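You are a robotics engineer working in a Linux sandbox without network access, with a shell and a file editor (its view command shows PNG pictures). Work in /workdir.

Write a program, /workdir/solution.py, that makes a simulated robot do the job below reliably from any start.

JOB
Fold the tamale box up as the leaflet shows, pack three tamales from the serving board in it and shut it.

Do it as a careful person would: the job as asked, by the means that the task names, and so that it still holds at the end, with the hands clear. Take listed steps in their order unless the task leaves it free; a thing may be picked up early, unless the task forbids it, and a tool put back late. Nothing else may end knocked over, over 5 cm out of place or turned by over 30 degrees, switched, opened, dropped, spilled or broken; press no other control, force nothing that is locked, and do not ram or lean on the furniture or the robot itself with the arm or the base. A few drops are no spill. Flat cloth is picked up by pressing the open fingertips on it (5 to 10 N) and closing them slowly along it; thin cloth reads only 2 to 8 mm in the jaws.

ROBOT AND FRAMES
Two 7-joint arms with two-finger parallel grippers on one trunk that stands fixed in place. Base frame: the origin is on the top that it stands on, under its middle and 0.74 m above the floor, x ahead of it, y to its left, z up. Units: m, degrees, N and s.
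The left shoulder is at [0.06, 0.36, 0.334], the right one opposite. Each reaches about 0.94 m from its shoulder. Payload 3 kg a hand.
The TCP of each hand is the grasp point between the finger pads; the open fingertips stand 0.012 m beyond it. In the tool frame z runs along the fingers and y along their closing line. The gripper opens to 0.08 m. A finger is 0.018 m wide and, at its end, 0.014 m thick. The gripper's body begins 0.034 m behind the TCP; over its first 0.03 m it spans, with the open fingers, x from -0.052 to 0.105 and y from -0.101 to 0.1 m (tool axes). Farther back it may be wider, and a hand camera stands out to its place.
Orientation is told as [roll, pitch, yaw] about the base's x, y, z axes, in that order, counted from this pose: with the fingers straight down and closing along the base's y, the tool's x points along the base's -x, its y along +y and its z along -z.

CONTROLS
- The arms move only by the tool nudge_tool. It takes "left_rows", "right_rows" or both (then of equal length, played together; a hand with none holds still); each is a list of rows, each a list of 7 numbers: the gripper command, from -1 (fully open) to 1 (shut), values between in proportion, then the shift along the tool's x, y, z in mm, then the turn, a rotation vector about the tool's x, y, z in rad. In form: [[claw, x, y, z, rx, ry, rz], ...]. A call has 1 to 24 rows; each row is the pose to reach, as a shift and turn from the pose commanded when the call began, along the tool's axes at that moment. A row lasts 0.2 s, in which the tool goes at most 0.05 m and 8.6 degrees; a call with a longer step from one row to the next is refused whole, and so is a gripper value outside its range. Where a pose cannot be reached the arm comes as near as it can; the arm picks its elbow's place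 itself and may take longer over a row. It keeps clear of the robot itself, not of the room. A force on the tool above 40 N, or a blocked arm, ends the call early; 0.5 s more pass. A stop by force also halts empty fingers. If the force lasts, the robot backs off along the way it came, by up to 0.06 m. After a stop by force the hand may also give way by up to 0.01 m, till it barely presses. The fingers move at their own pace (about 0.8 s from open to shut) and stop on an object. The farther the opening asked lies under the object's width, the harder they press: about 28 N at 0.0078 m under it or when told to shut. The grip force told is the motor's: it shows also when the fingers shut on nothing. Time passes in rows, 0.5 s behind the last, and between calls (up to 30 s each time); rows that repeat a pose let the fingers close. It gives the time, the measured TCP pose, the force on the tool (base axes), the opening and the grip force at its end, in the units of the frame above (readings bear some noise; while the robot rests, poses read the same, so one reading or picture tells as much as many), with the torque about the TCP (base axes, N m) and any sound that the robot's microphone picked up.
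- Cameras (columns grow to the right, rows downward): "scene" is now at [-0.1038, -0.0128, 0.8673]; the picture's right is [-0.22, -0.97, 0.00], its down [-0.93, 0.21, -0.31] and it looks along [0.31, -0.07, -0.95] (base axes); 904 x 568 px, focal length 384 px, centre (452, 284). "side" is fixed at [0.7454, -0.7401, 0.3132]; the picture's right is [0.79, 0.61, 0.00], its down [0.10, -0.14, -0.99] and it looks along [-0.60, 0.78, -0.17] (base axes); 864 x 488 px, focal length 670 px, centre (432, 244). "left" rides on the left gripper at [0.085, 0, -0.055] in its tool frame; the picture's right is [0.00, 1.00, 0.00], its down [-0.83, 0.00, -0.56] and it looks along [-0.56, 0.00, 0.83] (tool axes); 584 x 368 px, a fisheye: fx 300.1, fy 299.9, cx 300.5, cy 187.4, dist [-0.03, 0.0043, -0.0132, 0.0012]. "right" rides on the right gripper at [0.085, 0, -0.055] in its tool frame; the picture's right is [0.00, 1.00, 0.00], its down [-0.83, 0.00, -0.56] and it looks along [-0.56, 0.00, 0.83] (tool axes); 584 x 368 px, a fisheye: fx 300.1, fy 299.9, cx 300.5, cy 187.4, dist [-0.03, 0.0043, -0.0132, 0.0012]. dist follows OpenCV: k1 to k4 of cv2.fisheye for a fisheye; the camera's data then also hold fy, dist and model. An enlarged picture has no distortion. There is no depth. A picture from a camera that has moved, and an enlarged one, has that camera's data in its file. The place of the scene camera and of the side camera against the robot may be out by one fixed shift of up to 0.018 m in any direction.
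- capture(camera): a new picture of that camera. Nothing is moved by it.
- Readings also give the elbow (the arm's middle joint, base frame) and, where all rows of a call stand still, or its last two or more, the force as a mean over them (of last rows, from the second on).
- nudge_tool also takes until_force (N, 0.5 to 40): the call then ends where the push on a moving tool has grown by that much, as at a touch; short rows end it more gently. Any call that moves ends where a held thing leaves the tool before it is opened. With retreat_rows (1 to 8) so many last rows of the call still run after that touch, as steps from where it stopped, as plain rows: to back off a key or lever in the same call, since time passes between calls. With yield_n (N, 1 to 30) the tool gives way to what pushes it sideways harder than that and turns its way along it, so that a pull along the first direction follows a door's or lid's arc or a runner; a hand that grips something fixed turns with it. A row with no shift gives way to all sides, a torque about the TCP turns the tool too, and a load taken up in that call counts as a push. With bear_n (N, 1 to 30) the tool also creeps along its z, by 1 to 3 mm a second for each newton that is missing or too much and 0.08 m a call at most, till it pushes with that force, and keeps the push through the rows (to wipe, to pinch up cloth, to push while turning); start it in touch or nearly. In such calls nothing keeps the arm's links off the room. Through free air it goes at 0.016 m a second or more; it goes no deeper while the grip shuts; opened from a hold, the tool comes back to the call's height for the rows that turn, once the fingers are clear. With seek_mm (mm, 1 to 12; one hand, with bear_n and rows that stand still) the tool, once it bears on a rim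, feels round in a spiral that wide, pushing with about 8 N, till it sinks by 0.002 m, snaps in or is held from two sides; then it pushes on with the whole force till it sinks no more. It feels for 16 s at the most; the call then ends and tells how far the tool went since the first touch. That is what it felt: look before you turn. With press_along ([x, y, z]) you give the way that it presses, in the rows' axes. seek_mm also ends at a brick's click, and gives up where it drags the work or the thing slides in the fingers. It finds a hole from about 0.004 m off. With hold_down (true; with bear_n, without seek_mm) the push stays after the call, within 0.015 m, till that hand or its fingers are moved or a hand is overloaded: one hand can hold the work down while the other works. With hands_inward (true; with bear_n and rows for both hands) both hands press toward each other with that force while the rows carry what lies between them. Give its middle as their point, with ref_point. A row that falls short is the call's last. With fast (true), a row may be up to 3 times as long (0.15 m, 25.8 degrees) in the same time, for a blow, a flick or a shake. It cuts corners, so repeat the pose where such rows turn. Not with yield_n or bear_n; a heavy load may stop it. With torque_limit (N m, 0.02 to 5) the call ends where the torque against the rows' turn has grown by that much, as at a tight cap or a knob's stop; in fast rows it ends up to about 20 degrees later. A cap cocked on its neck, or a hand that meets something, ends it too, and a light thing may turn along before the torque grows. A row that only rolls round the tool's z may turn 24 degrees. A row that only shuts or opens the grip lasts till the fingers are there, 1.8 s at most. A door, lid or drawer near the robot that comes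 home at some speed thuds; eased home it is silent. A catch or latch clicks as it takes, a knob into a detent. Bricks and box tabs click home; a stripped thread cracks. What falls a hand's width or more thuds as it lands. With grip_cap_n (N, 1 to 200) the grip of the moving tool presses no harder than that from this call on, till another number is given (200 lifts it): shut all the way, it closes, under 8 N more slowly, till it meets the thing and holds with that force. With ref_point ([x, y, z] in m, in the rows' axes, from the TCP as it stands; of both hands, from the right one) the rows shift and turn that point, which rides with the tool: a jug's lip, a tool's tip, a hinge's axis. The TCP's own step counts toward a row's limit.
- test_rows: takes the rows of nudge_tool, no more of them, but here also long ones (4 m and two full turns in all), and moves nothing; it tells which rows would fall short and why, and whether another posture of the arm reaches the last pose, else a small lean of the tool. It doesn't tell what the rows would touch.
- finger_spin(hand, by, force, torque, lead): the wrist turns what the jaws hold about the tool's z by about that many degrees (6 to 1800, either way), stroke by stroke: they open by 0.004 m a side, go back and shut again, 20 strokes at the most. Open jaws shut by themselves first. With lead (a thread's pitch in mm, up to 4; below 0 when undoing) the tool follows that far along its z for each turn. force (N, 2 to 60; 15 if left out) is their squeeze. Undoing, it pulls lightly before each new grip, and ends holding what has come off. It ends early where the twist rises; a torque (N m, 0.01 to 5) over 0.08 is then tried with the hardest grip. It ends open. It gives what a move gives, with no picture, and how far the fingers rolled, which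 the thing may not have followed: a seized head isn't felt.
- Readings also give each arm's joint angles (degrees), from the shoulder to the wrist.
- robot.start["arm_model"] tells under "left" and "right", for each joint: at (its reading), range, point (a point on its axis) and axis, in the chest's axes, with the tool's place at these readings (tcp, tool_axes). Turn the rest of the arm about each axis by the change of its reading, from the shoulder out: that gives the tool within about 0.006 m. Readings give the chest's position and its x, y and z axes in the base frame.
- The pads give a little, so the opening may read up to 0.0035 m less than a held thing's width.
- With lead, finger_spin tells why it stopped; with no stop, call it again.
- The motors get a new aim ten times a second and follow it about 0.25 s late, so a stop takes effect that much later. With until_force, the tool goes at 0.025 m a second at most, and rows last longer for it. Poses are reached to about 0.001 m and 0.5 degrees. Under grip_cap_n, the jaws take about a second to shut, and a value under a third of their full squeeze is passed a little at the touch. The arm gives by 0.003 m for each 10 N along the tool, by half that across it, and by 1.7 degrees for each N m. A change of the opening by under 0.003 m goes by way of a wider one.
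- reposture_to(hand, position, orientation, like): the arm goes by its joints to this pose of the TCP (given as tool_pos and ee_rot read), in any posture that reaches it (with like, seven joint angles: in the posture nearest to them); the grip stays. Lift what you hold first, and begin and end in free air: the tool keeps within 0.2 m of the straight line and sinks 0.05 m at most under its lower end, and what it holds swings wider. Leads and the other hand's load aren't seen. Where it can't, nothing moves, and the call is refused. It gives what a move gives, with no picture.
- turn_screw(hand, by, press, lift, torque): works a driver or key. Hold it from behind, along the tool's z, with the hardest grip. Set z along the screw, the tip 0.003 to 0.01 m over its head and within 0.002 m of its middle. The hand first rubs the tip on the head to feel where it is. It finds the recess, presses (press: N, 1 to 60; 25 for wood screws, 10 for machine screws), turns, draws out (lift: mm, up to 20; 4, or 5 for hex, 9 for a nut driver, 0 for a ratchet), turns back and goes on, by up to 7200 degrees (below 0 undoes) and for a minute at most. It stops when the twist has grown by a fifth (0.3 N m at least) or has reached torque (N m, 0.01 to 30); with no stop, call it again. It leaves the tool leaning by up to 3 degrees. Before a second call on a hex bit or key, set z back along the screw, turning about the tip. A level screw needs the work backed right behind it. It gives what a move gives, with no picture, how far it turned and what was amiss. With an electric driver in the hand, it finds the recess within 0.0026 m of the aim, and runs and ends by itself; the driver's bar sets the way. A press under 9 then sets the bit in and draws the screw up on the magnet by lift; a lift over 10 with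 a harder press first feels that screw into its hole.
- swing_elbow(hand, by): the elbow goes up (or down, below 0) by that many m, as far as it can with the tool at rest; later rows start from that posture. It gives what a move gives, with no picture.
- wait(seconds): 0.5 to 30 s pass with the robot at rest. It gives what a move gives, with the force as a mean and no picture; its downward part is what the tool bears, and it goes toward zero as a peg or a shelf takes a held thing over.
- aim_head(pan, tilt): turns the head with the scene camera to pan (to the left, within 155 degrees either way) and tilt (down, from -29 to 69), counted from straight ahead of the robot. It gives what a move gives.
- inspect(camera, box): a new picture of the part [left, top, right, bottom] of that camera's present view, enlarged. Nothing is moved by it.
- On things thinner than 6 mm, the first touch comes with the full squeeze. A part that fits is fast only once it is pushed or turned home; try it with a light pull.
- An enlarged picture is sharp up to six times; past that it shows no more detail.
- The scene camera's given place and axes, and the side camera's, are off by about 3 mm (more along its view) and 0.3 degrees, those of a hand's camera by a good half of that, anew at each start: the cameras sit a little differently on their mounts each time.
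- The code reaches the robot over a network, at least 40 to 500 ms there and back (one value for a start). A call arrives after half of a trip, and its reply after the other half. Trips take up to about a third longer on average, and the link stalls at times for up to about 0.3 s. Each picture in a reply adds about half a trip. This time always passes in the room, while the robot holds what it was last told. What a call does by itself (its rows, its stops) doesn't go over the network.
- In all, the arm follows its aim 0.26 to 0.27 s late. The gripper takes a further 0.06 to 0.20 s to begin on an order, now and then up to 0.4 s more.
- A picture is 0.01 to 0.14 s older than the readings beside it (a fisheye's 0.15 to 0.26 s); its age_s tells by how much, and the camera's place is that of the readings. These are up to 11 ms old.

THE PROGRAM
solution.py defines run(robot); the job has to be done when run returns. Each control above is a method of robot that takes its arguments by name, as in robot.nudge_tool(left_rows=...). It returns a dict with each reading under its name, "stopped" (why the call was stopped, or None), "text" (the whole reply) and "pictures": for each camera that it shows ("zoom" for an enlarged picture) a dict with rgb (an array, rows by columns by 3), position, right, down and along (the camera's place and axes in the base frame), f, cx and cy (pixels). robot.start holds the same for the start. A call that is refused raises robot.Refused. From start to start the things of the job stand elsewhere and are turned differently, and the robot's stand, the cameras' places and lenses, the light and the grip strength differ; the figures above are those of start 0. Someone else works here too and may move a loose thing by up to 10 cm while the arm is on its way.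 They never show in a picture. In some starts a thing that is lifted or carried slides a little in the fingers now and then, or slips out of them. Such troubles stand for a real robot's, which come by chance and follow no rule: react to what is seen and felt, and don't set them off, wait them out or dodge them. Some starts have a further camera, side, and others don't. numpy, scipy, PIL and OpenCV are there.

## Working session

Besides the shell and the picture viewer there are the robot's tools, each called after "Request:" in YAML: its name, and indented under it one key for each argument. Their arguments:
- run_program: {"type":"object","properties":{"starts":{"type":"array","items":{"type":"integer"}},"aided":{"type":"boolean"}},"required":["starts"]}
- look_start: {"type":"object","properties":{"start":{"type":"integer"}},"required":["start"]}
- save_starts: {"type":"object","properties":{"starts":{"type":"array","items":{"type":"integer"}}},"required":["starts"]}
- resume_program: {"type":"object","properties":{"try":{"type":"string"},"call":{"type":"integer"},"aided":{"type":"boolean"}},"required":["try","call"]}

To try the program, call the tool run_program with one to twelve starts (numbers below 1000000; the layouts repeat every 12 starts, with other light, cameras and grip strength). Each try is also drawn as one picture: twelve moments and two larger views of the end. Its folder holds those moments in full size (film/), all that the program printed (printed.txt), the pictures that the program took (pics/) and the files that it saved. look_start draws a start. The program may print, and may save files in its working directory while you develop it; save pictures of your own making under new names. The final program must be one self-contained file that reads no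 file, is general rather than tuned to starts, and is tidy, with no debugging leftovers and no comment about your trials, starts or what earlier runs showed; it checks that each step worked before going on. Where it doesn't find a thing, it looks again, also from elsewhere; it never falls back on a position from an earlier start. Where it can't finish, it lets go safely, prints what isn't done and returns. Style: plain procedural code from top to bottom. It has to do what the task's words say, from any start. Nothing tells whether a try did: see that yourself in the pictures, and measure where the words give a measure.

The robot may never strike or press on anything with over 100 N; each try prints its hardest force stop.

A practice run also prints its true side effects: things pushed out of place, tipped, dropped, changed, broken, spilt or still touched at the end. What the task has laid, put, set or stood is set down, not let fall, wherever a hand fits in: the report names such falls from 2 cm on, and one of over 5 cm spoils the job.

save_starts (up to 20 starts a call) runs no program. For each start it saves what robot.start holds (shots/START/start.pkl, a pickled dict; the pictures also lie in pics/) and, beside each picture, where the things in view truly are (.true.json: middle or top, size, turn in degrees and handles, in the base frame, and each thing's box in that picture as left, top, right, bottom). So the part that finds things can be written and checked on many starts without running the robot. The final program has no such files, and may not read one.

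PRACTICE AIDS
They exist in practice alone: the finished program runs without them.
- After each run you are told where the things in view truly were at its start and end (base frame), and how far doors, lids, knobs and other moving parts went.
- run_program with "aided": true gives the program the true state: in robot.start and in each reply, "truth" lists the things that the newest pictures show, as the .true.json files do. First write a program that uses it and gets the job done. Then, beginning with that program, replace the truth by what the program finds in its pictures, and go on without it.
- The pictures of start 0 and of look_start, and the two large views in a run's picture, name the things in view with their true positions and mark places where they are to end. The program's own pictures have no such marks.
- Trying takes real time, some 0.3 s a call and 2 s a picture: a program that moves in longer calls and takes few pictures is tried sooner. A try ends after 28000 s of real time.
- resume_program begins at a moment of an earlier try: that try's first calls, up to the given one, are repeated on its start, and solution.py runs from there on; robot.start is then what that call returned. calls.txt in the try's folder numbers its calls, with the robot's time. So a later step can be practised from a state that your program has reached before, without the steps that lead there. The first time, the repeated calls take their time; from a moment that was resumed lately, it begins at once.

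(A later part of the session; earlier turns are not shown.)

Request:
run_program:
  starts: [168,169,170,171,172,173,174,175,176,177,178,179]

```text
start 168: the program ran to its end; ended at 1058 s after 479 calls; force stops 6, the hardest at 40 N; side effects: none; picture: runs/108_start168/film.png
truly, at the start (base frame, m): tamale box middle [0.153, 0.098, 0.002], turned -8.0 degrees; tamale middle [0.072, -0.195, 0.022], turned 5.0 degrees; tamale box inside top [0.153, 0.1, 0.003], turned -8.0 degrees; tamale middle [0.154, -0.195, 0.022], turned 0.0 degrees; tamale middle [0.236, -0.195, 0.022], turned -5.0 degrees
truly, at the end (base frame, m): tamale box middle [0.233, -0.049, 0.002], turned -1.0 degrees; tamale middle [0.289, -0.046, 0.013], turned 1.0 degrees; tamale box inside top [0.233, -0.047, 0.003], turned -1.0 degrees; tamale middle [0.182, -0.048, 0.013], turned 1.0 degrees; tamale middle [0.235, -0.045, 0.013], turned 0.0 degrees; tamale box right front ear middle [0.289, -0.121, 0.028], turned to 89.6 degrees (shut 90.0, open 0.0); tamale box wall top middle [0.232, -0.12, 0.055], turned to 82.8 degrees (shut 90.0, open 0.0); tamale box front wall middle [0.232, -0.123, 0.028], turned to 89.5 degrees (shut 90.0, open 0.0); tamale box inner wall middle [0.232, -0.116, 0.029], turned to 96.3 degrees (shut 90.0, open 0.0); tamale box lid flap middle [0.232, -0.112, 0.029], turned to 86.0 degrees (shut 90.0, open 0.0); tamale box right side middle [0.32, -0.051, 0.028], turned to 89.5 degrees (shut 90.0, open 0.0); tamale box right lid wing middle [0.314, -0.046, 0.033], turned to 94.1 degrees (shut 90.0, open 0.0); tamale box lid middle [0.234, -0.042, 0.053], turned to 93.8 degrees (shut 90.0, open 0.0); tamale box left front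 ear middle [0.175, -0.119, 0.028], turned to 89.6 degrees (shut 90.0, open 0.0); serving board middle [0.154, -0.195, 0.006], turned 90.0 degrees; tamale box right back ear middle [0.292, 0.021, 0.028], turned to 89.8 degrees (shut 90.0, open 0.0)
truly, parts that move: tamale box right lid wing turns from 90 (shut) to 0 (open) degrees: 0 at the start, 0 to 172 on the way, 94.1 at the end; tamale box right back ear turns from 90 (shut) to 0 (open) degrees: 0 at the start, 0 to 172 on the way, 89.8 at the end; tamale box lid flap turns from 90 (shut) to 0 (open) degrees: 0 at the start, 0 to 117.3 on the way, 86 at the end; tamale box right front ear turns from 90 (shut) to 0 (open) degrees: -0 at the start, -0 to 131.5 on the way, 89.6 at the end; tamale box inner wall turns from 90 (shut) to 0 (open) degrees: -0 at the start, -7.3 to 108.1 on the way, 96.3 at the end; tamale box wall top turns from 90 (shut) to 0 (open) degrees: -0 at the start, -0 to 97.9 on the way, 82.8 at the end; tamale box front wall turns from 90 (shut) to 0 (open) degrees: -0 at the start, -0.1 to 90.6 on the way, 89.5 at the end; tamale box right side turns from 90 (shut) to 0 (open) degrees: -0 at the start, -0 to 109.3 on the way, 89.5 at the end
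The box is folded, packed with three tamales and shut.

start 169: the program ran to its end; ended at 990 s after 453 calls; force stops 2, the hardest at 40 N; side effects: none; picture: runs/108_start169/film.png
truly, at the start (base frame, m): tamale box middle [0.12, -0.138, 0.002], turned -177.0 degrees; tamale middle [0.228, 0.195, 0.022], turned -175.0 degrees; tamale box inside top [0.12, -0.14, 0.003], turned -177.0 degrees; tamale middle [0.064, 0.195, 0.022], turned 175.0 degrees; tamale middle [0.146, 0.195, 0.022], turned -180.0 degrees; box leaflet middle [0.461, -0.203, 0.133], turned -90.0 degrees; door lever middle [0.772, 0.612, 0.281], turned to -0.0 degrees (shut 0.0, open 40.0)
truly, at the end (base frame, m): tamale box middle [0.232, 0.047, 0.002], turned -180.0 degrees; tamale middle [0.285, 0.044, 0.013], turned 179.0 degrees; tamale box inside top [0.232, 0.046, 0.003], turned -180.0 degrees; tamale middle [0.178, 0.045, 0.013], turned 180.0 degrees; tamale middle [0.232, 0.046, 0.013], turned 180.0 degrees; tamale box left front ear middle [0.29, 0.118, 0.028], turned to 89.6 degrees (shut 90.0, open 0.0); tamale box wall top middle [0.232, 0.118, 0.055], turned to 80.9 degrees (shut 90.0, open 0.0); tamale box front wall middle [0.232, 0.122, 0.028], turned to 89.5 degrees (shut 90.0, open 0.0); box leaflet middle [0.461, -0.203, 0.133], turned -90.0 degrees; tamale box inner wall middle [0.232, 0.115, 0.029], turned to 98.2 degrees (shut 90.0, open 0.0); tamale box lid flap middle [0.232, 0.11, 0.029], turned to 86.2 degrees (shut 90.0, open 0.0); tamale box left side middle [0.319, 0.047, 0.028], turned to 89.5 degrees (shut 90.0, open 0.0); tamale box left lid wing middle [0.313, 0.043, 0.033], turned to 93.8 degrees (shut 90.0,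 open 0.0); tamale box right front ear middle [0.175, 0.118, 0.028], turned to 89.6 degrees (shut 90.0, open 0.0); tamale box lid middle [0.232, 0.04, 0.053], turned to 93.7 degrees (shut 90.0, open 0.0); serving board middle [0.146, 0.195, 0.006], turned -90.0 degrees
truly, parts that move: door lever turns from 0 (shut) to 40 (open) degrees: -0 at the start, -0 to -0 on the way, -0 at the end; tamale box left lid wing turns from 90 (shut) to 0 (open) degrees: 0 at the start, 0 to 172 on the way, 93.8 at the end; tamale box left back ear turns from 90 (shut) to 0 (open) degrees: 0 at the start, 0 to 170.6 on the way, 89.5 at the end; tamale box left front ear turns from 90 (shut) to 0 (open) degrees: -0 at the start, -0 to 128.3 on the way, 89.6 at the end; tamale box inner wall turns from 90 (shut) to 0 (open) degrees: -0 at the start, -6.7 to 107.2 on the way, 98.2 at the end; tamale box wall top turns from 90 (shut) to 0 (open) degrees: -0 at the start, -0 to 97.8 on the way, 80.9 at the end; tamale box front wall turns from 90 (shut) to 0 (open) degrees: -0 at the start, -0 to 90.6 on the way, 89.5 at the end; tamale box left side turns from 90 (shut) to 0 (open) degrees: -0 at the start, -0 to 112 on the way, 89.5 at the end
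The box is folded, packed with three tamales and shut.

start 170: the program ran to its end; ended at 1075 s after 476 calls; force stops 0; side effects: none; picture: runs/108_start170/film.png
truly, at the start (base frame, m): tamale box middle [0.138, -0.144, 0.002], turned 171.0 degrees; tamale middle [0.178, 0.195, 0.022], turned -175.0 degrees; tamale box inside top [0.137, -0.145, 0.003], turned 171.0 degrees; tamale middle [0.014, 0.195, 0.022], turned 175.0 degrees; tamale middle [0.096, 0.195, 0.022], turned -180.0 degrees; door lever middle [0.722, 0.612, 0.281], turned to -0.0 degrees (shut 0.0, open 40.0); box leaflet middle [0.411, -0.19, 0.133], turned -90.0 degrees
truly, at the end (base frame, m): tamale box middle [0.233, 0.048, 0.002], turned -179.0 degrees; tamale middle [0.289, 0.045, 0.013], turned -180.0 degrees; tamale box inside top [0.233, 0.047, 0.003], turned -179.0 degrees; tamale middle [0.177, 0.047, 0.013], turned -180.0 degrees; tamale middle [0.233, 0.047, 0.013], turned -180.0 degrees; tamale box left front ear middle [0.289, 0.121, 0.028], turned to 89.6 degrees (shut 90.0, open 0.0); tamale box wall top middle [0.232, 0.12, 0.055], turned to 83.1 degrees (shut 90.0, open 0.0); box leaflet middle [0.452, -0.189, 0.133], turned -90.0 degrees; tamale box front wall middle [0.231, 0.123, 0.028], turned to 89.5 degrees (shut 90.0, open 0.0); tamale box lid flap middle [0.232, 0.111, 0.032], turned to 87.4 degrees (shut 90.0, open 0.0); tamale box inner wall middle [0.232, 0.116, 0.029], turned to 96.1 degrees (shut 90.0, open 0.0); tamale box left lid wing middle [0.314, 0.046, 0.034], turned to 94.4 degrees (shut 90.0, open 0.0); tamale box left side middle [0.32, 0.05, 0.028], turned to 89.3 degrees (shut 90.0, open 0.0); tamale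 box lid middle [0.233, 0.041, 0.055], turned to 92.3 degrees (shut 90.0, open 0.0); tamale box right front ear middle [0.174, 0.118, 0.028], turned to 89.6 degrees (shut 90.0, open 0.0); tamale box left back ear middle [0.292, -0.021, 0.028], turned to 89.5 degrees (shut 90.0, open 0.0)
truly, parts that move: door lever turns from 0 (shut) to 40 (open) degrees: -0 at the start, -0 to -0 on the way, -0 at the end; tamale box left lid wing turns from 90 (shut) to 0 (open) degrees: 0 at the start, 0 to 172 on the way, 94.4 at the end; tamale box left back ear turns from 90 (shut) to 0 (open) degrees: 0 at the start, 0 to 171.9 on the way, 89.5 at the end; tamale box inner wall turns from 90 (shut) to 0 (open) degrees: -0 at the start, -7.4 to 108.7 on the way, 96.1 at the end; tamale box left front ear turns from 90 (shut) to 0 (open) degrees: -0 at the start, -0 to 130.8 on the way, 89.6 at the end; tamale box wall top turns from 90 (shut) to 0 (open) degrees: -0 at the start, -0 to 98 on the way, 83.1 at the end; tamale box front wall turns from 90 (shut) to 0 (open) degrees: -0 at the start, -0 to 90.6 on the way, 89.5 at the end; tamale box left side turns from 90 (shut) to 0 (open) degrees: -0 at the start, -0 to 115.1 on the way, 89.3 at the end
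The box is folded, packed with three tamales and shut.

start 171: the program ran to its end; ended at 1181 s after 520 calls; force stops 5, the hardest at 44 N; side effects: none; picture: runs/108_start171/film.png
truly, at the start (base frame, m): tamale box middle [0.214, -0.113, 0.002], turned 176.0 degrees; tamale middle [0.146, 0.195, 0.022], turned -180.0 degrees; tamale box inside top [0.214, -0.115, 0.003], turned 176.0 degrees; tamale middle [0.064, 0.195, 0.022], turned 175.0 degrees; tamale middle [0.228, 0.195, 0.022], turned -175.0 degrees; box leaflet middle [0.483, -0.201, 0.133], turned -86.0 degrees; door lever middle [0.772, 0.612, 0.281], turned to -0.0 degrees (shut 0.0, open 40.0); tamale box left front ear middle [0.334, -0.021, 0.002], turned to -0.0 degrees (shut 90.0, open 0.0); tamale box left side middle [0.327, -0.121, 0.002], turned to -0.0 degrees (shut 90.0, open 0.0); tamale box left back ear middle [0.321, -0.22, 0.002], turned to 0.0 degrees (shut 90.0, open 0.0)
truly, at the end (base frame, m): tamale box middle [0.235, 0.048, 0.002], turned -179.0 degrees; tamale middle [0.294, 0.049, 0.013], turned -180.0 degrees; tamale box inside top [0.235, 0.046, 0.003], turned -179.0 degrees; tamale middle [0.18, 0.046, 0.013], turned 180.0 degrees; tamale middle [0.237, 0.047, 0.013], turned -180.0 degrees; tamale box left front ear middle [0.29, 0.12, 0.028], turned to 89.6 degrees (shut 90.0, open 0.0); tamale box wall top middle [0.233, 0.119, 0.055], turned to 80.8 degrees (shut 90.0, open 0.0); tamale box front wall middle [0.233, 0.122, 0.028], turned to 89.5 degrees (shut 90.0, open 0.0); tamale box inner wall middle [0.233, 0.115, 0.029], turned to 98.3 degrees (shut 90.0, open 0.0); tamale box lid flap middle [0.233, 0.111, 0.031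], turned to 86.8 degrees (shut 90.0, open 0.0); box leaflet middle [0.483, -0.201, 0.133], turned -86.0 degrees; tamale box left lid wing middle [0.316, 0.046, 0.034], turned to 93.8 degrees (shut 90.0, open 0.0); tamale box left side middle [0.322, 0.05, 0.028], turned to 89.4 degrees (shut 90.0, open 0.0); tamale box lid middle [0.235, 0.041, 0.054], turned to 93.0 degrees (shut 90.0, open 0.0); tamale box right front ear middle [0.176, 0.118, 0.028], turned to 89.6 degrees (shut 90.0, open 0.0); serving board middle [0.146, 0.195, 0.006], turned -90.0 degrees
truly, parts that move: door lever turns from 0 (shut) to 40 (open) degrees: -0 at the start, -0 to -0 on the way, -0 at the end; tamale box left front ear turns from 90 (shut) to 0 (open) degrees: -0 at the start, -0 to 128.6 on the way, 89.6 at the end; tamale box left side turns from 90 (shut) to 0 (open) degrees: -0 at the start, -0 to 115 on the way, 89.4 at the end; tamale box left back ear turns from 90 (shut) to 0 (open) degrees: 0 at the start, 0 to 172 on the way, 89.7 at the end; tamale box left lid wing turns from 90 (shut) to 0 (open) degrees: 0 at the start, 0 to 172 on the way, 93.8 at the end; tamale box lid flap turns from 90 (shut) to 0 (open) degrees: 0 at the start, 0 to 116.3 on the way, 86.8 at the end; tamale box lid turns from 90 (shut) to 0 (open) degrees: 0 at the start, -2.3 to 93 on the way, 93 at the end; tamale box inner wall turns from 90 (shut) to 0 (open) degrees: -0 at the start, -7.1 to 107.9 on the way, 98.3 at the end
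Trying to fold the flap: the box has slid to the tips of the fingers.
The box is folded, packed with three tamales and shut.

start 172: the program ran to its end; ended at 970 s after 461 calls; force stops 5, the hardest at 42 N; side effects: none; picture: runs/108_start172/film.png
truly, at the start (base frame, m): tamale box middle [0.163, -0.104, 0.002], turned 171.0 degrees; tamale middle [0.064, 0.195, 0.022], turned 175.0 degrees; tamale box inside top [0.162, -0.105, 0.003], turned 171.0 degrees; tamale middle [0.228, 0.195, 0.022], turned -175.0 degrees; tamale middle [0.146, 0.195, 0.022], turned 180.0 degrees; door lever middle [0.772, 0.611, 0.281], turned to -0.0 degrees (shut 0.0, open 40.0); box leaflet middle [0.442, -0.232, 0.133], turned -108.0 degrees; tamale box left front ear middle [0.289, -0.022, 0.002], turned to -0.0 degrees (shut 90.0, open 0.0); tamale box left side middle [0.274, -0.12, 0.002], turned to -0.0 degrees (shut 90.0, open 0.0)
truly, at the end (base frame, m): tamale box middle [0.237, 0.049, 0.002], turned -180.0 degrees; tamale middle [0.293, 0.049, 0.013], turned -179.0 degrees; tamale box inside top [0.237, 0.048, 0.003], turned -180.0 degrees; tamale middle [0.18, 0.046, 0.013], turned -180.0 degrees; tamale middle [0.237, 0.048, 0.013], turned -179.0 degrees; tamale box wall top middle [0.237, 0.12, 0.055], turned to 81.8 degrees (shut 90.0, open 0.0); tamale box left front ear middle [0.294, 0.12, 0.028], turned to 89.6 degrees (shut 90.0, open 0.0); tamale box front wall middle [0.237, 0.124, 0.028], turned to 89.5 degrees (shut 90.0, open 0.0); tamale box inner wall middle [0.237, 0.116, 0.029], turned to 97.3 degrees (shut 90.0, open 0.0); tamale box lid flap middle [0.237, 0.112, 0.03], turned to 86.6 degrees (shut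 90.0, open 0.0); box leaflet middle [0.476, -0.243, 0.133], turned -108.0 degrees; tamale box left lid wing middle [0.318, 0.045, 0.033], turned to 93.4 degrees (shut 90.0, open 0.0); tamale box left side middle [0.324, 0.05, 0.028], turned to 89.4 degrees (shut 90.0, open 0.0); tamale box right front ear middle [0.179, 0.12, 0.028], turned to 89.6 degrees (shut 90.0, open 0.0); tamale box lid middle [0.237, 0.042, 0.053], turned to 93.2 degrees (shut 90.0, open 0.0); serving board middle [0.146, 0.195, 0.006], turned -90.0 degrees
truly, parts that move: door lever turns from 0 (shut) to 40 (open) degrees: -0 at the start, -0 to -0 on the way, -0 at the end; tamale box left front ear turns from 90 (shut) to 0 (open) degrees: -0 at the start, -0 to 128.3 on the way, 89.6 at the end; tamale box left side turns from 90 (shut) to 0 (open) degrees: -0 at the start, -0 to 114.5 on the way, 89.4 at the end; tamale box left lid wing turns from 90 (shut) to 0 (open) degrees: 0 at the start, 0 to 172 on the way, 93.4 at the end; tamale box left back ear turns from 90 (shut) to 0 (open) degrees: 0 at the start, 0 to 171.7 on the way, 89.5 at the end; tamale box inner wall turns from 90 (shut) to 0 (open) degrees: -0 at the start, -7.1 to 108.3 on the way, 97.3 at the end; tamale box wall top turns from 90 (shut) to 0 (open) degrees: -0 at the start, -0 to 97.9 on the way, 81.8 at the end; tamale box front wall turns from 90 (shut) to 0 (open) degrees: -0 at the start, -0.1 to 91.2 on the way, 89.5 at the end
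The box is folded, packed with three tamales and shut.

start 173: the program ran to its end; ended at 1059 s after 485 calls; force stops 2, the hardest at 48 N; side effects: none; picture: runs/108_start173/film.png
truly, at the start (base frame, m): tamale box middle [0.189, -0.141, 0.002], turned -176.0 degrees; tamale middle [0.146, 0.195, 0.022], turned -180.0 degrees; tamale box inside top [0.189, -0.143, 0.003], turned -176.0 degrees; tamale middle [0.064, 0.195, 0.022], turned 175.0 degrees; tamale middle [0.228, 0.195, 0.022], turned -175.0 degrees; box leaflet middle [0.451, -0.234, 0.133], turned -87.0 degrees; door lever middle [0.772, 0.612, 0.281], turned to -0.0 degrees (shut 0.0, open 40.0)
truly, at the end (base frame, m): tamale box middle [0.233, 0.048, 0.002], turned -180.0 degrees; tamale middle [0.287, 0.045, 0.013], turned 180.0 degrees; tamale box inside top [0.233, 0.047, 0.003], turned -180.0 degrees; tamale middle [0.18, 0.049, 0.013], turned 179.0 degrees; tamale middle [0.235, 0.046, 0.013], turned 179.0 degrees; tamale box left front ear middle [0.29, 0.12, 0.028], turned to 89.6 degrees (shut 90.0, open 0.0); tamale box wall top middle [0.233, 0.119, 0.055], turned to 83.0 degrees (shut 90.0, open 0.0); tamale box front wall middle [0.233, 0.123, 0.028], turned to 89.5 degrees (shut 90.0, open 0.0); tamale box inner wall middle [0.233, 0.116, 0.029], turned to 96.2 degrees (shut 90.0, open 0.0); tamale box lid flap middle [0.233, 0.111, 0.029], turned to 87.0 degrees (shut 90.0, open 0.0); box leaflet middle [0.476, -0.234, 0.133], turned -87.0 degrees; tamale box left side middle [0.32, 0.049, 0.028], turned to 89.4 degrees (shut 90.0, open 0.0); tamale box left lid wing middle [0.314, 0.045, 0.033], turned to 94.0 degrees (shut 90.0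, open 0.0); tamale box lid middle [0.233, 0.042, 0.053], turned to 93.0 degrees (shut 90.0, open 0.0); tamale box right front ear middle [0.175, 0.119, 0.028], turned to 89.6 degrees (shut 90.0, open 0.0); serving board middle [0.146, 0.195, 0.006], turned -90.0 degrees
truly, parts that move: door lever turns from 0 (shut) to 40 (open) degrees: -0 at the start, -0 to -0 on the way, -0 at the end; tamale box left lid wing turns from 90 (shut) to 0 (open) degrees: 0 at the start, 0 to 172 on the way, 94 at the end; tamale box left back ear turns from 90 (shut) to 0 (open) degrees: 0 at the start, 0 to 172 on the way, 89.5 at the end; tamale box lid flap turns from 90 (shut) to 0 (open) degrees: 0 at the start, -1.3 to 113.9 on the way, 87 at the end; tamale box lid turns from 90 (shut) to 0 (open) degrees: 0 at the start, -2.4 to 93 on the way, 93 at the end; tamale box inner wall turns from 90 (shut) to 0 (open) degrees: -0 at the start, -7.4 to 108.5 on the way, 96.2 at the end; tamale box left front ear turns from 90 (shut) to 0 (open) degrees: -0 at the start, -0 to 129.4 on the way, 89.6 at the end; tamale box wall top turns from 90 (shut) to 0 (open) degrees: -0 at the start, -0 to 97.9 on the way, 83 at the end
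Trying to crease the far wall: the far wall is not between the fingers.
The box is folded, packed with three tamales and shut.

start 174: the program ran to its end; ended at 1049 s after 482 calls; force stops 1, the hardest at 40 N; side effects: none; picture: runs/108_start174/film.png
truly, at the start (base frame, m): tamale box middle [0.209, -0.141, 0.002], turned -174.0 degrees; tamale middle [0.228, 0.195, 0.022], turned -175.0 degrees; tamale box inside top [0.209, -0.143, 0.003], turned -174.0 degrees; tamale middle [0.064, 0.195, 0.022], turned 175.0 degrees; tamale middle [0.146, 0.195, 0.022], turned -180.0 degrees; box leaflet middle [0.459, -0.215, 0.133], turned -83.0 degrees; door lever middle [0.772, 0.612, 0.281], turned to -0.0 degrees (shut 0.0, open 40.0); tamale box left side middle [0.321, -0.129, 0.002], turned to -0.0 degrees (shut 90.0, open 0.0); tamale box left back ear middle [0.332, -0.228, 0.002], turned to 0.0 degrees (shut 90.0, open 0.0); tamale box left front ear middle [0.31, -0.03, 0.002], turned to -0.0 degrees (shut 90.0, open 0.0)
truly, at the end (base frame, m): tamale box middle [0.232, 0.046, 0.002], turned -180.0 degrees; tamale middle [0.289, 0.045, 0.013], turned -179.0 degrees; tamale box inside top [0.232, 0.044, 0.003], turned -180.0 degrees; tamale middle [0.176, 0.043, 0.013], turned -178.0 degrees; tamale middle [0.233, 0.045, 0.013], turned 180.0 degrees; tamale box left front ear middle [0.289, 0.117, 0.028], turned to 89.6 degrees (shut 90.0, open 0.0); tamale box wall top middle [0.232, 0.117, 0.055], turned to 82.3 degrees (shut 90.0, open 0.0); tamale box front wall middle [0.232, 0.12, 0.028], turned to 89.5 degrees (shut 90.0, open 0.0); tamale box inner wall middle [0.232, 0.113, 0.029], turned to 96.9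 degrees (shut 90.0, open 0.0); tamale box lid flap middle [0.232, 0.109, 0.032], turned to 87.7 degrees (shut 90.0, open 0.0); box leaflet middle [0.486, -0.213, 0.133], turned -83.0 degrees; tamale box left lid wing middle [0.312, 0.043, 0.034], turned to 94.1 degrees (shut 90.0, open 0.0); tamale box left side middle [0.319, 0.047, 0.028], turned to 89.3 degrees (shut 90.0, open 0.0); tamale box lid middle [0.232, 0.039, 0.054], turned to 92.1 degrees (shut 90.0, open 0.0); tamale box right front ear middle [0.174, 0.117, 0.028], turned to 89.6 degrees (shut 90.0, open 0.0); serving board middle [0.146, 0.195, 0.006], turned -90.0 degrees
truly, parts that move: door lever turns from 0 (shut) to 40 (open) degrees: -0 at the start, -0 to -0 on the way, -0 at the end; tamale box left side turns from 90 (shut) to 0 (open) degrees: -0 at the start, -0 to 109 on the way, 89.3 at the end; tamale box left back ear turns from 90 (shut) to 0 (open) degrees: 0 at the start, 0 to 170.3 on the way, 89.5 at the end; tamale box left front ear turns from 90 (shut) to 0 (open) degrees: -0 at the start, -0 to 127.9 on the way, 89.6 at the end; tamale box left lid wing turns from 90 (shut) to 0 (open) degrees: 0 at the start, 0 to 172 on the way, 94.1 at the end; tamale box lid flap turns from 90 (shut) to 0 (open) degrees: 0 at the start, -0.4 to 122.5 on the way, 87.7 at the end; tamale box lid turns from 90 (shut) to 0 (open) degrees: 0 at the start, -2.5 to 92.1 on the way, 92.1 at the end; tamale box inner wall turns from 90 (shut) to 0 (open) degrees: -0 at the start, -6.6 to 107.1 on the way, 96.9 at the end
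Trying to pack three tamales: the tamale slipped out of the fingers.
The box is folded, packed with three tamales and shut.

start 175: the program ran to its end; ended at 1090 s after 474 calls; force stops 1, the hardest at 44 N; side effects: none; picture: runs/108_start175/film.png
truly, at the start (base frame, m): tamale box middle [0.139, -0.133, 0.002], turned 174.0 degrees; tamale middle [0.146, 0.195, 0.022], turned -180.0 degrees; tamale box inside top [0.139, -0.135, 0.003], turned 174.0 degrees; tamale middle [0.228, 0.195, 0.022], turned -175.0 degrees; tamale middle [0.064, 0.195, 0.022], turned 175.0 degrees; box leaflet middle [0.466, -0.182, 0.133], turned -87.0 degrees; tamale box left front ear middle [0.261, -0.045, 0.002], turned to -0.0 degrees (shut 90.0, open 0.0); tamale box left side middle [0.252, -0.144, 0.002], turned to -0.0 degrees (shut 90.0, open 0.0); serving board middle [0.146, 0.195, 0.006], turned -90.0 degrees; tamale box left back ear middle [0.242, -0.244, 0.002], turned to 0.0 degrees (shut 90.0, open 0.0)
truly, at the end (base frame, m): tamale box middle [0.235, 0.048, 0.002], turned 180.0 degrees; tamale middle [0.293, 0.046, 0.013], turned 180.0 degrees; tamale box inside top [0.235, 0.046, 0.003], turned 180.0 degrees; tamale middle [0.179, 0.045, 0.013], turned 179.0 degrees; tamale middle [0.236, 0.047, 0.013], turned 180.0 degrees; tamale box wall top middle [0.235, 0.119, 0.055], turned to 85.5 degrees (shut 90.0, open 0.0); tamale box left front ear middle [0.293, 0.119, 0.028], turned to 89.6 degrees (shut 90.0, open 0.0); tamale box front wall middle [0.235, 0.122, 0.028], turned to 89.5 degrees (shut 90.0, open 0.0); tamale box inner wall middle [0.235, 0.115, 0.029], turned to 93.7 degrees (shut 90.0, open 0.0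); tamale box lid flap middle [0.235, 0.111, 0.031], turned to 86.7 degrees (shut 90.0, open 0.0); box leaflet middle [0.466, -0.182, 0.133], turned -87.0 degrees; tamale box left lid wing middle [0.315, 0.044, 0.033], turned to 94.5 degrees (shut 90.0, open 0.0); tamale box left side middle [0.322, 0.048, 0.028], turned to 89.4 degrees (shut 90.0, open 0.0); tamale box right front ear middle [0.178, 0.119, 0.028], turned to 89.6 degrees (shut 90.0, open 0.0); tamale box lid middle [0.235, 0.041, 0.054], turned to 93.1 degrees (shut 90.0, open 0.0); serving board middle [0.146, 0.195, 0.006], turned -90.0 degrees
truly, parts that move: tamale box left front ear turns from 90 (shut) to 0 (open) degrees: -0 at the start, -0 to 126.6 on the way, 89.6 at the end; tamale box left side turns from 90 (shut) to 0 (open) degrees: -0 at the start, -0 to 115.5 on the way, 89.4 at the end; tamale box left back ear turns from 90 (shut) to 0 (open) degrees: 0 at the start, 0 to 171.6 on the way, 89.6 at the end; door lever turns from 0 (shut) to 40 (open) degrees: -0 at the start, -0 to -0 on the way, -0 at the end; tamale box left lid wing turns from 90 (shut) to 0 (open) degrees: 0 at the start, 0 to 172 on the way, 94.5 at the end; tamale box inner wall turns from 90 (shut) to 0 (open) degrees: -0 at the start, -6.6 to 107.8 on the way, 93.7 at the end; tamale box wall top turns from 90 (shut) to 0 (open) degrees: -0 at the start, -0 to 97.7 on the way, 85.5 at the end; tamale box front wall turns from 90 (shut) to 0 (open) degrees: -0 at the start, -0.1 to 91.2 on the way, 89.5 at the end
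Trying to pack three tamales: a finger met something beside the tamale.
The box is folded, packed with three tamales and shut.

start 176: the program ran to its end; ended at 942 s after 445 calls; force stops 2, the hardest at 40 N; side effects: none; picture: runs/108_start176/film.png
truly, at the start (base frame, m): tamale box middle [0.192, -0.109, 0.002], turned -172.0 degrees; tamale middle [0.228, 0.195, 0.022], turned -175.0 degrees; tamale box inside top [0.192, -0.111, 0.003], turned -172.0 degrees; tamale middle [0.146, 0.195, 0.022], turned -180.0 degrees; tamale middle [0.064, 0.195, 0.022], turned 175.0 degrees; box leaflet middle [0.49, -0.182, 0.133], turned -80.0 degrees; door lever middle [0.772, 0.612, 0.281], turned to -0.0 degrees (shut 0.0, open 40.0); tamale box left side middle [0.304, -0.094, 0.002], turned to -0.0 degrees (shut 90.0, open 0.0); tamale box left back ear middle [0.318, -0.193, 0.002], turned to 0.0 degrees (shut 90.0, open 0.0); tamale box left front ear middle [0.291, 0.005, 0.002], turned to -0.0 degrees (shut 90.0, open 0.0)
truly, at the end (base frame, m): tamale box middle [0.23, 0.049, 0.002], turned -180.0 degrees; tamale middle [0.285, 0.046, 0.013], turned -179.0 degrees; tamale box inside top [0.23, 0.047, 0.003], turned -180.0 degrees; tamale middle [0.177, 0.05, 0.013], turned 180.0 degrees; tamale middle [0.231, 0.049, 0.013], turned -180.0 degrees; tamale box left front ear middle [0.287, 0.12, 0.028], turned to 89.6 degrees (shut 90.0, open 0.0); tamale box wall top middle [0.23, 0.12, 0.055], turned to 86.1 degrees (shut 90.0, open 0.0); tamale box front wall middle [0.23, 0.123, 0.028], turned to 89.5 degrees (shut 90.0, open 0.0); tamale box inner wall middle [0.23, 0.116, 0.029], turned to 93.1 degrees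 (shut 90.0, open 0.0); tamale box lid flap middle [0.23, 0.112, 0.03], turned to 86.7 degrees (shut 90.0, open 0.0); box leaflet middle [0.49, -0.182, 0.133], turned -80.0 degrees; tamale box left side middle [0.317, 0.049, 0.028], turned to 89.4 degrees (shut 90.0, open 0.0); tamale box left lid wing middle [0.311, 0.045, 0.033], turned to 93.8 degrees (shut 90.0, open 0.0); tamale box lid middle [0.23, 0.042, 0.053], turned to 93.1 degrees (shut 90.0, open 0.0); serving board middle [0.146, 0.195, 0.006], turned -90.0 degrees; tamale box left back ear middle [0.287, -0.022, 0.028], turned to 89.5 degrees (shut 90.0, open 0.0)
truly, parts that move: door lever turns from 0 (shut) to 40 (open) degrees: -0 at the start, -0 to -0 on the way, -0 at the end; tamale box left side turns from 90 (shut) to 0 (open) degrees: -0 at the start, -0 to 114.8 on the way, 89.4 at the end; tamale box left back ear turns from 90 (shut) to 0 (open) degrees: 0 at the start, 0 to 170.6 on the way, 89.5 at the end; tamale box left front ear turns from 90 (shut) to 0 (open) degrees: -0 at the start, -0 to 129.9 on the way, 89.6 at the end; tamale box left lid wing turns from 90 (shut) to 0 (open) degrees: 0 at the start, 0 to 172 on the way, 93.8 at the end; tamale box lid flap turns from 90 (shut) to 0 (open) degrees: 0 at the start, 0 to 120.3 on the way, 86.7 at the end; tamale box lid turns from 90 (shut) to 0 (open) degrees: 0 at the start, -2.5 to 93.1 on the way, 93.1 at the end; tamale box inner wall turns from 90 (shut) to 0 (open) degrees: -0 at the start, -7.3 to 108.6 on the way, 93.1 at the end
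The box is folded, packed with three tamales and shut.

start 177: the program ran to its end; ended at 1121 s after 454 calls; force stops 0; side effects: none; picture: runs/108_start177/film.png
truly, at the start (base frame, m): tamale box middle [0.168, -0.154, 0.002], turned 154.0 degrees; tamale middle [0.064, 0.195, 0.022], turned 175.0 degrees; tamale box inside top [0.167, -0.156, 0.003], turned 154.0 degrees; tamale middle [0.228, 0.195, 0.022], turned -175.0 degrees; tamale middle [0.146, 0.195, 0.022], turned -180.0 degrees; box leaflet middle [0.446, -0.17, 0.133], turned -90.0 degrees; tamale box left front ear middle [0.313, -0.113, 0.002], turned to -0.0 degrees (shut 90.0, open 0.0); tamale box left side middle [0.27, -0.204, 0.002], turned to -0.0 degrees (shut 90.0, open 0.0); serving board middle [0.146, 0.195, 0.006], turned -90.0 degrees; tamale box inner wall middle [0.238, -0.01, 0.002], turned to -0.0 degrees (shut 90.0, open 0.0)
truly, at the end (base frame, m): tamale box middle [0.231, 0.047, 0.002], turned -180.0 degrees; tamale middle [0.289, 0.046, 0.013], turned -179.0 degrees; tamale box inside top [0.231, 0.045, 0.003], turned -180.0 degrees; tamale middle [0.175, 0.045, 0.013], turned -180.0 degrees; tamale middle [0.232, 0.048, 0.013], turned -180.0 degrees; tamale box left front ear middle [0.288, 0.118, 0.028], turned to 89.6 degrees (shut 90.0, open 0.0); tamale box wall top middle [0.231, 0.118, 0.055], turned to 86.5 degrees (shut 90.0, open 0.0); tamale box front wall middle [0.231, 0.121, 0.028], turned to 89.5 degrees (shut 90.0, open 0.0); tamale box inner wall middle [0.231, 0.114, 0.029], turned to 92.7 degrees (shut 90.0, open 0.0); box leaflet middle [0.469, -0.169, 0.133], turned -90.0 degrees; tamale box lid flap middle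 [0.231, 0.109, 0.029], turned to 86.3 degrees (shut 90.0, open 0.0); tamale box left side middle [0.318, 0.047, 0.028], turned to 89.6 degrees (shut 90.0, open 0.0); tamale box left lid wing middle [0.311, 0.043, 0.033], turned to 96.0 degrees (shut 90.0, open 0.0); tamale box lid middle [0.231, 0.04, 0.053], turned to 93.5 degrees (shut 90.0, open 0.0); tamale box right front ear middle [0.173, 0.117, 0.028], turned to 89.6 degrees (shut 90.0, open 0.0); serving board middle [0.146, 0.195, 0.006], turned -90.0 degrees
truly, parts that move: tamale box left front ear turns from 90 (shut) to 0 (open) degrees: -0 at the start, -0 to 128.1 on the way, 89.6 at the end; tamale box left side turns from 90 (shut) to 0 (open) degrees: -0 at the start, -0 to 115.2 on the way, 89.6 at the end; tamale box inner wall turns from 90 (shut) to 0 (open) degrees: -0 at the start, -7.2 to 103.8 on the way, 92.7 at the end; tamale box left back ear turns from 90 (shut) to 0 (open) degrees: 0 at the start, 0 to 171.9 on the way, 89.5 at the end; door lever turns from 0 (shut) to 40 (open) degrees: -0 at the start, -0 to -0 on the way, -0 at the end; tamale box wall top turns from 90 (shut) to 0 (open) degrees: -0 at the start, -0 to 97.9 on the way, 86.5 at the end; tamale box front wall turns from 90 (shut) to 0 (open) degrees: -0 at the start, -0.5 to 90.6 on the way, 89.5 at the end; tamale box right front ear turns from 90 (shut) to 0 (open) degrees: -0 at the start, -34.1 to 120.3 on the way, 89.6 at the end
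The box is folded, packed with three tamales and shut.

start 178: the program ran to its end; ended at 1017 s after 461 calls; force stops 5, the hardest at 45 N; side effects: none; picture: runs/108_start178/film.png
truly, at the start (base frame, m): tamale box middle [0.199, 0.117, 0.002], turned 9.0 degrees; tamale middle [0.072, -0.195, 0.022], turned 5.0 degrees; tamale box inside top [0.198, 0.118, 0.003], turned 9.0 degrees; tamale middle [0.154, -0.195, 0.022], turned 0.0 degrees; tamale middle [0.236, -0.195, 0.022], turned -5.0 degrees; tamale box right front ear middle [0.326, 0.035, 0.002], turned to -0.0 degrees (shut 90.0, open 0.0); tamale box right side middle [0.311, 0.134, 0.002], turned to -0.0 degrees (shut 90.0, open 0.0); tamale box right back ear middle [0.295, 0.233, 0.002], turned to 0.0 degrees (shut 90.0, open 0.0)
truly, at the end (base frame, m): tamale box middle [0.236, -0.051, 0.002], turned 1.0 degrees; tamale middle [0.294, -0.046, 0.013], turned 1.0 degrees; tamale box inside top [0.236, -0.049, 0.003], turned 1.0 degrees; tamale middle [0.181, -0.049, 0.013], turned 1.0 degrees; tamale middle [0.237, -0.052, 0.013], turned 1.0 degrees; tamale box wall top middle [0.237, -0.122, 0.055], turned to 85.2 degrees (shut 90.0, open 0.0); tamale box right front ear middle [0.294, -0.121, 0.028], turned to 89.6 degrees (shut 90.0, open 0.0); tamale box front wall middle [0.237, -0.125, 0.028], turned to 89.5 degrees (shut 90.0, open 0.0); tamale box inner wall middle [0.237, -0.118, 0.029], turned to 94.0 degrees (shut 90.0, open 0.0); tamale box lid flap middle [0.237, -0.114, 0.031], turned to 86.7 degrees (shut 90.0, open 0.0); tamale box right lid wing middle [0.317, -0.046, 0.034], turned to 93.6 degrees (shut 90.0, open 0.0); tamale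 box right side middle [0.323, -0.05, 0.028], turned to 89.4 degrees (shut 90.0, open 0.0); tamale box left front ear middle [0.18, -0.122, 0.028], turned to 89.6 degrees (shut 90.0, open 0.0); tamale box lid middle [0.236, -0.044, 0.054], turned to 93.0 degrees (shut 90.0, open 0.0); serving board middle [0.154, -0.195, 0.006], turned 90.0 degrees; tamale box left lid wing middle [0.155, -0.048, 0.034], turned to 93.0 degrees (shut 90.0, open 0.0)
truly, parts that move: tamale box right front ear turns from 90 (shut) to 0 (open) degrees: -0 at the start, -0 to 126.6 on the way, 89.6 at the end; tamale box right side turns from 90 (shut) to 0 (open) degrees: -0 at the start, -0 to 115.5 on the way, 89.4 at the end; tamale box right back ear turns from 90 (shut) to 0 (open) degrees: 0 at the start, 0 to 171.5 on the way, 89.5 at the end; tamale box right lid wing turns from 90 (shut) to 0 (open) degrees: 0 at the start, 0 to 172 on the way, 93.6 at the end; tamale box inner wall turns from 90 (shut) to 0 (open) degrees: -0 at the start, -7.5 to 108.4 on the way, 94 at the end; tamale box wall top turns from 90 (shut) to 0 (open) degrees: -0 at the start, -0 to 98 on the way, 85.2 at the end; tamale box front wall turns from 90 (shut) to 0 (open) degrees: -0 at the start, -0 to 90.5 on the way, 89.5 at the end; tamale box left front ear turns from 90 (shut) to 0 (open) degrees: -0 at the start, -31.2 to 124.1 on the way, 89.6 at the end
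Trying to raise the front: a hand is blocked.
The box is folded, packed with three tamales and shut.

start 179: the program ran to its end; ended at 976 s after 458 calls; force stops 1, the hardest at 42 N; side effects: none; picture: runs/108_start179/film.png
truly, at the start (base frame, m): tamale box middle [0.165, 0.16, 0.002], turned 21.0 degrees; tamale middle [0.154, -0.195, 0.022], turned 0.0 degrees; tamale box inside top [0.164, 0.161, 0.003], turned 21.0 degrees; tamale middle [0.236, -0.195, 0.022], turned -5.0 degrees; tamale middle [0.072, -0.195, 0.022], turned 5.0 degrees; tamale box right front ear middle [0.306, 0.105, 0.002], turned to -0.0 degrees (shut 90.0, open 0.0)
truly, at the end (base frame, m): tamale box middle [0.235, -0.051, 0.002], turned 1.0 degrees; tamale middle [0.291, -0.045, 0.013], turned 3.0 degrees; tamale box inside top [0.235, -0.049, 0.003], turned 1.0 degrees; tamale middle [0.181, -0.053, 0.013], turned 4.0 degrees; tamale middle [0.236, -0.046, 0.013], turned 3.0 degrees; tamale box wall top middle [0.237, -0.122, 0.055], turned to 81.5 degrees (shut 90.0, open 0.0); tamale box right front ear middle [0.294, -0.121, 0.028], turned to 89.6 degrees (shut 90.0, open 0.0); tamale box front wall middle [0.237, -0.125, 0.028], turned to 89.5 degrees (shut 90.0, open 0.0); tamale box inner wall middle [0.237, -0.118, 0.029], turned to 97.6 degrees (shut 90.0, open 0.0); tamale box lid flap middle [0.236, -0.114, 0.03], turned to 87.1 degrees (shut 90.0, open 0.0); tamale box right lid wing middle [0.316, -0.046, 0.033], turned to 93.7 degrees (shut 90.0, open 0.0); tamale box right side middle [0.322, -0.049, 0.028], turned to 89.4 degrees (shut 90.0, open 0.0); tamale box left front ear middle [0.179, -0.123, 0.028], turned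 to 89.6 degrees (shut 90.0, open 0.0); tamale box lid middle [0.235, -0.044, 0.053], turned to 92.8 degrees (shut 90.0, open 0.0); serving board middle [0.154, -0.195, 0.006], turned 90.0 degrees; tamale box right back ear middle [0.291, 0.021, 0.028], turned to 89.6 degrees (shut 90.0, open 0.0)
truly, parts that move: tamale box right front ear turns from 90 (shut) to 0 (open) degrees: -0 at the start, -0 to 128.1 on the way, 89.6 at the end; tamale box right back ear turns from 90 (shut) to 0 (open) degrees: 0 at the start, 0 to 171.1 on the way, 89.6 at the end; tamale box right side turns from 90 (shut) to 0 (open) degrees: -0 at the start, -0 to 112.2 on the way, 89.4 at the end; tamale box right lid wing turns from 90 (shut) to 0 (open) degrees: 0 at the start, 0 to 172 on the way, 93.7 at the end; tamale box inner wall turns from 90 (shut) to 0 (open) degrees: -0 at the start, -7.6 to 109.8 on the way, 97.6 at the end; tamale box wall top turns from 90 (shut) to 0 (open) degrees: -0 at the start, -0 to 97.9 on the way, 81.5 at the end; tamale box front wall turns from 90 (shut) to 0 (open) degrees: -0 at the start, -0.3 to 91.2 on the way, 89.5 at the end; tamale box left front ear turns from 90 (shut) to 0 (open) degrees: -0 at the start, -34.8 to 122.4 on the way, 89.6 at the end
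The box is folded, packed with three tamales and shut.
```

View /workdir/runs/108_start170/film.png

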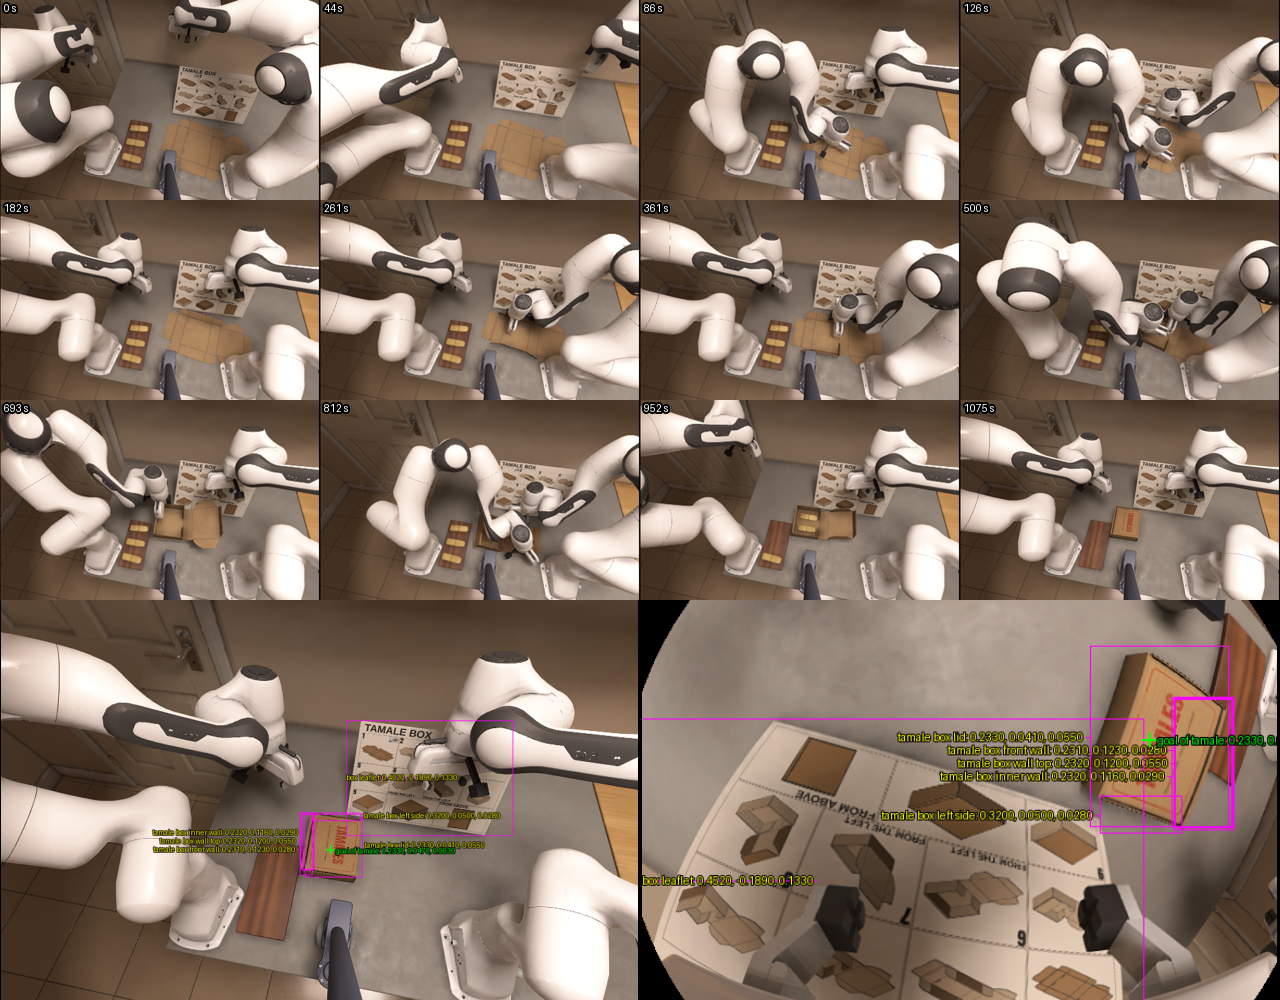

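```bash
cd /workdir && ls runs/108_start170 runs/108_start170/film; ls runs/108_start170/pics | tail -6; for s in $(seq 168 179); do ls runs/108_start$s/pics/*.png | tail -1; done
```

```text
runs/108_start170:
calls.txt
film
film.png
pics
printed.txt
solution.py

runs/108_start170/film:
00_0s.png
01_44s.png
02_86s.png
03_126s.png
04_182s.png
05_261s.png
06_361s.png
07_500s.png
08_693s.png
09_812s.png
10_952s.png
11_1075s.png
514_zoom.json
514_zoom.png
515_left.json
515_left.png
531_zoom.json
531_zoom.png
runs/108_start168/pics/534_zoom.png
runs/108_start169/pics/507_zoom.png
runs/108_start170/pics/531_zoom.png
runs/108_start171/pics/577_zoom.png
runs/108_start172/pics/514_zoom.png
runs/108_start173/pics/540_zoom.png
runs/108_start174/pics/536_zoom.png
runs/108_start175/pics/530_zoom.png
runs/108_start176/pics/498_zoom.png
runs/108_start177/pics/510_zoom.png
runs/108_start178/pics/516_zoom.png
runs/108_start179/pics/512_zoom.png
```

```bash
cd /workdir && cat > v/ends.py <<'E'
import sys,glob,cv2,numpy as np
tiles=[]
for d in sorted(glob.glob(f'runs/{sys.argv[1]}_start*')):
    im=cv2.imread(sorted(glob.glob(d+'/pics/*_zoom.png'))[-1]); h,w=im.shape[:2]
    c=im[int(h*.2):int(h*.8),int(w*.27):int(w*.73)]
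    c=cv2.resize(c,(360,330),interpolation=cv2.INTER_CUBIC); cv2.putText(c,d.split('start')[1],(5,22),0,.7,(255,255,255),2); tiles.append(c)
while len(tiles)%4: tiles.append(tiles[0]*0)
cv2.imwrite('/tmp/ends.png',np.vstack([np.hstack(tiles[i:i+4]) for i in range(0,len(tiles),4)]))
E
python3 v/ends.py 108
```

```text
(no output)
```

View /tmp/ends.png

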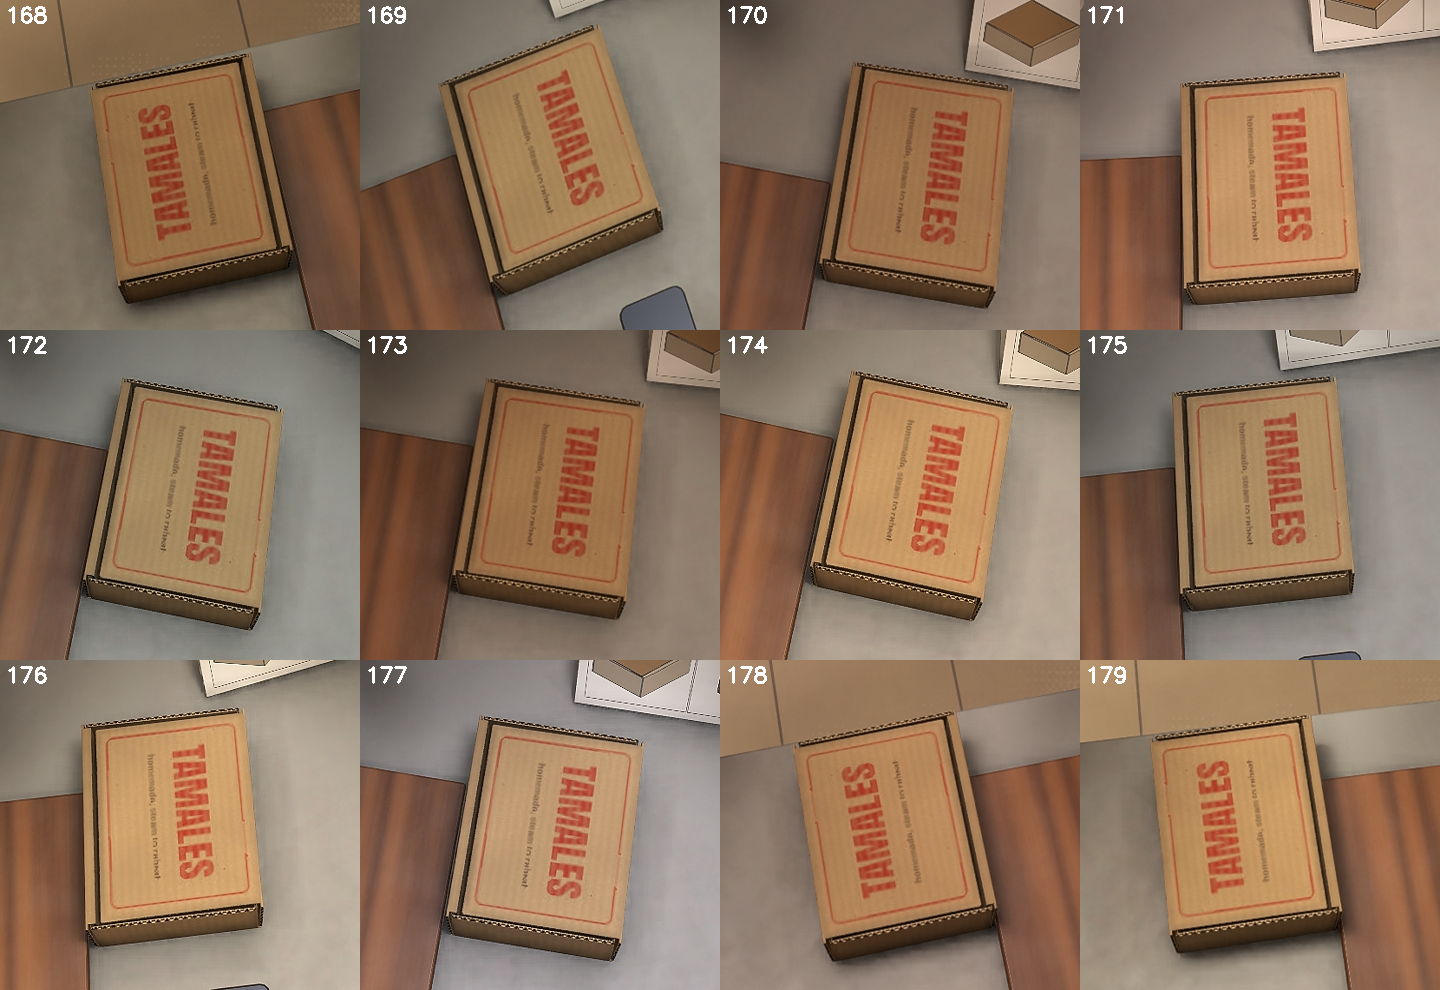

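```bash
cd /workdir && head -3 runs/108_start178/calls.txt | cut -c1-250; grep -n -i "stop" runs/108_start178/calls.txt | cut -c1-260; cat runs/108_start178/printed.txt
```

```text
1 0.8 s nudge_tool
2 3.9 s nudge_tool
3 4.0 s capture
Trying to raise the front: a hand is blocked.
The box is folded, packed with three tamales and shut.
```

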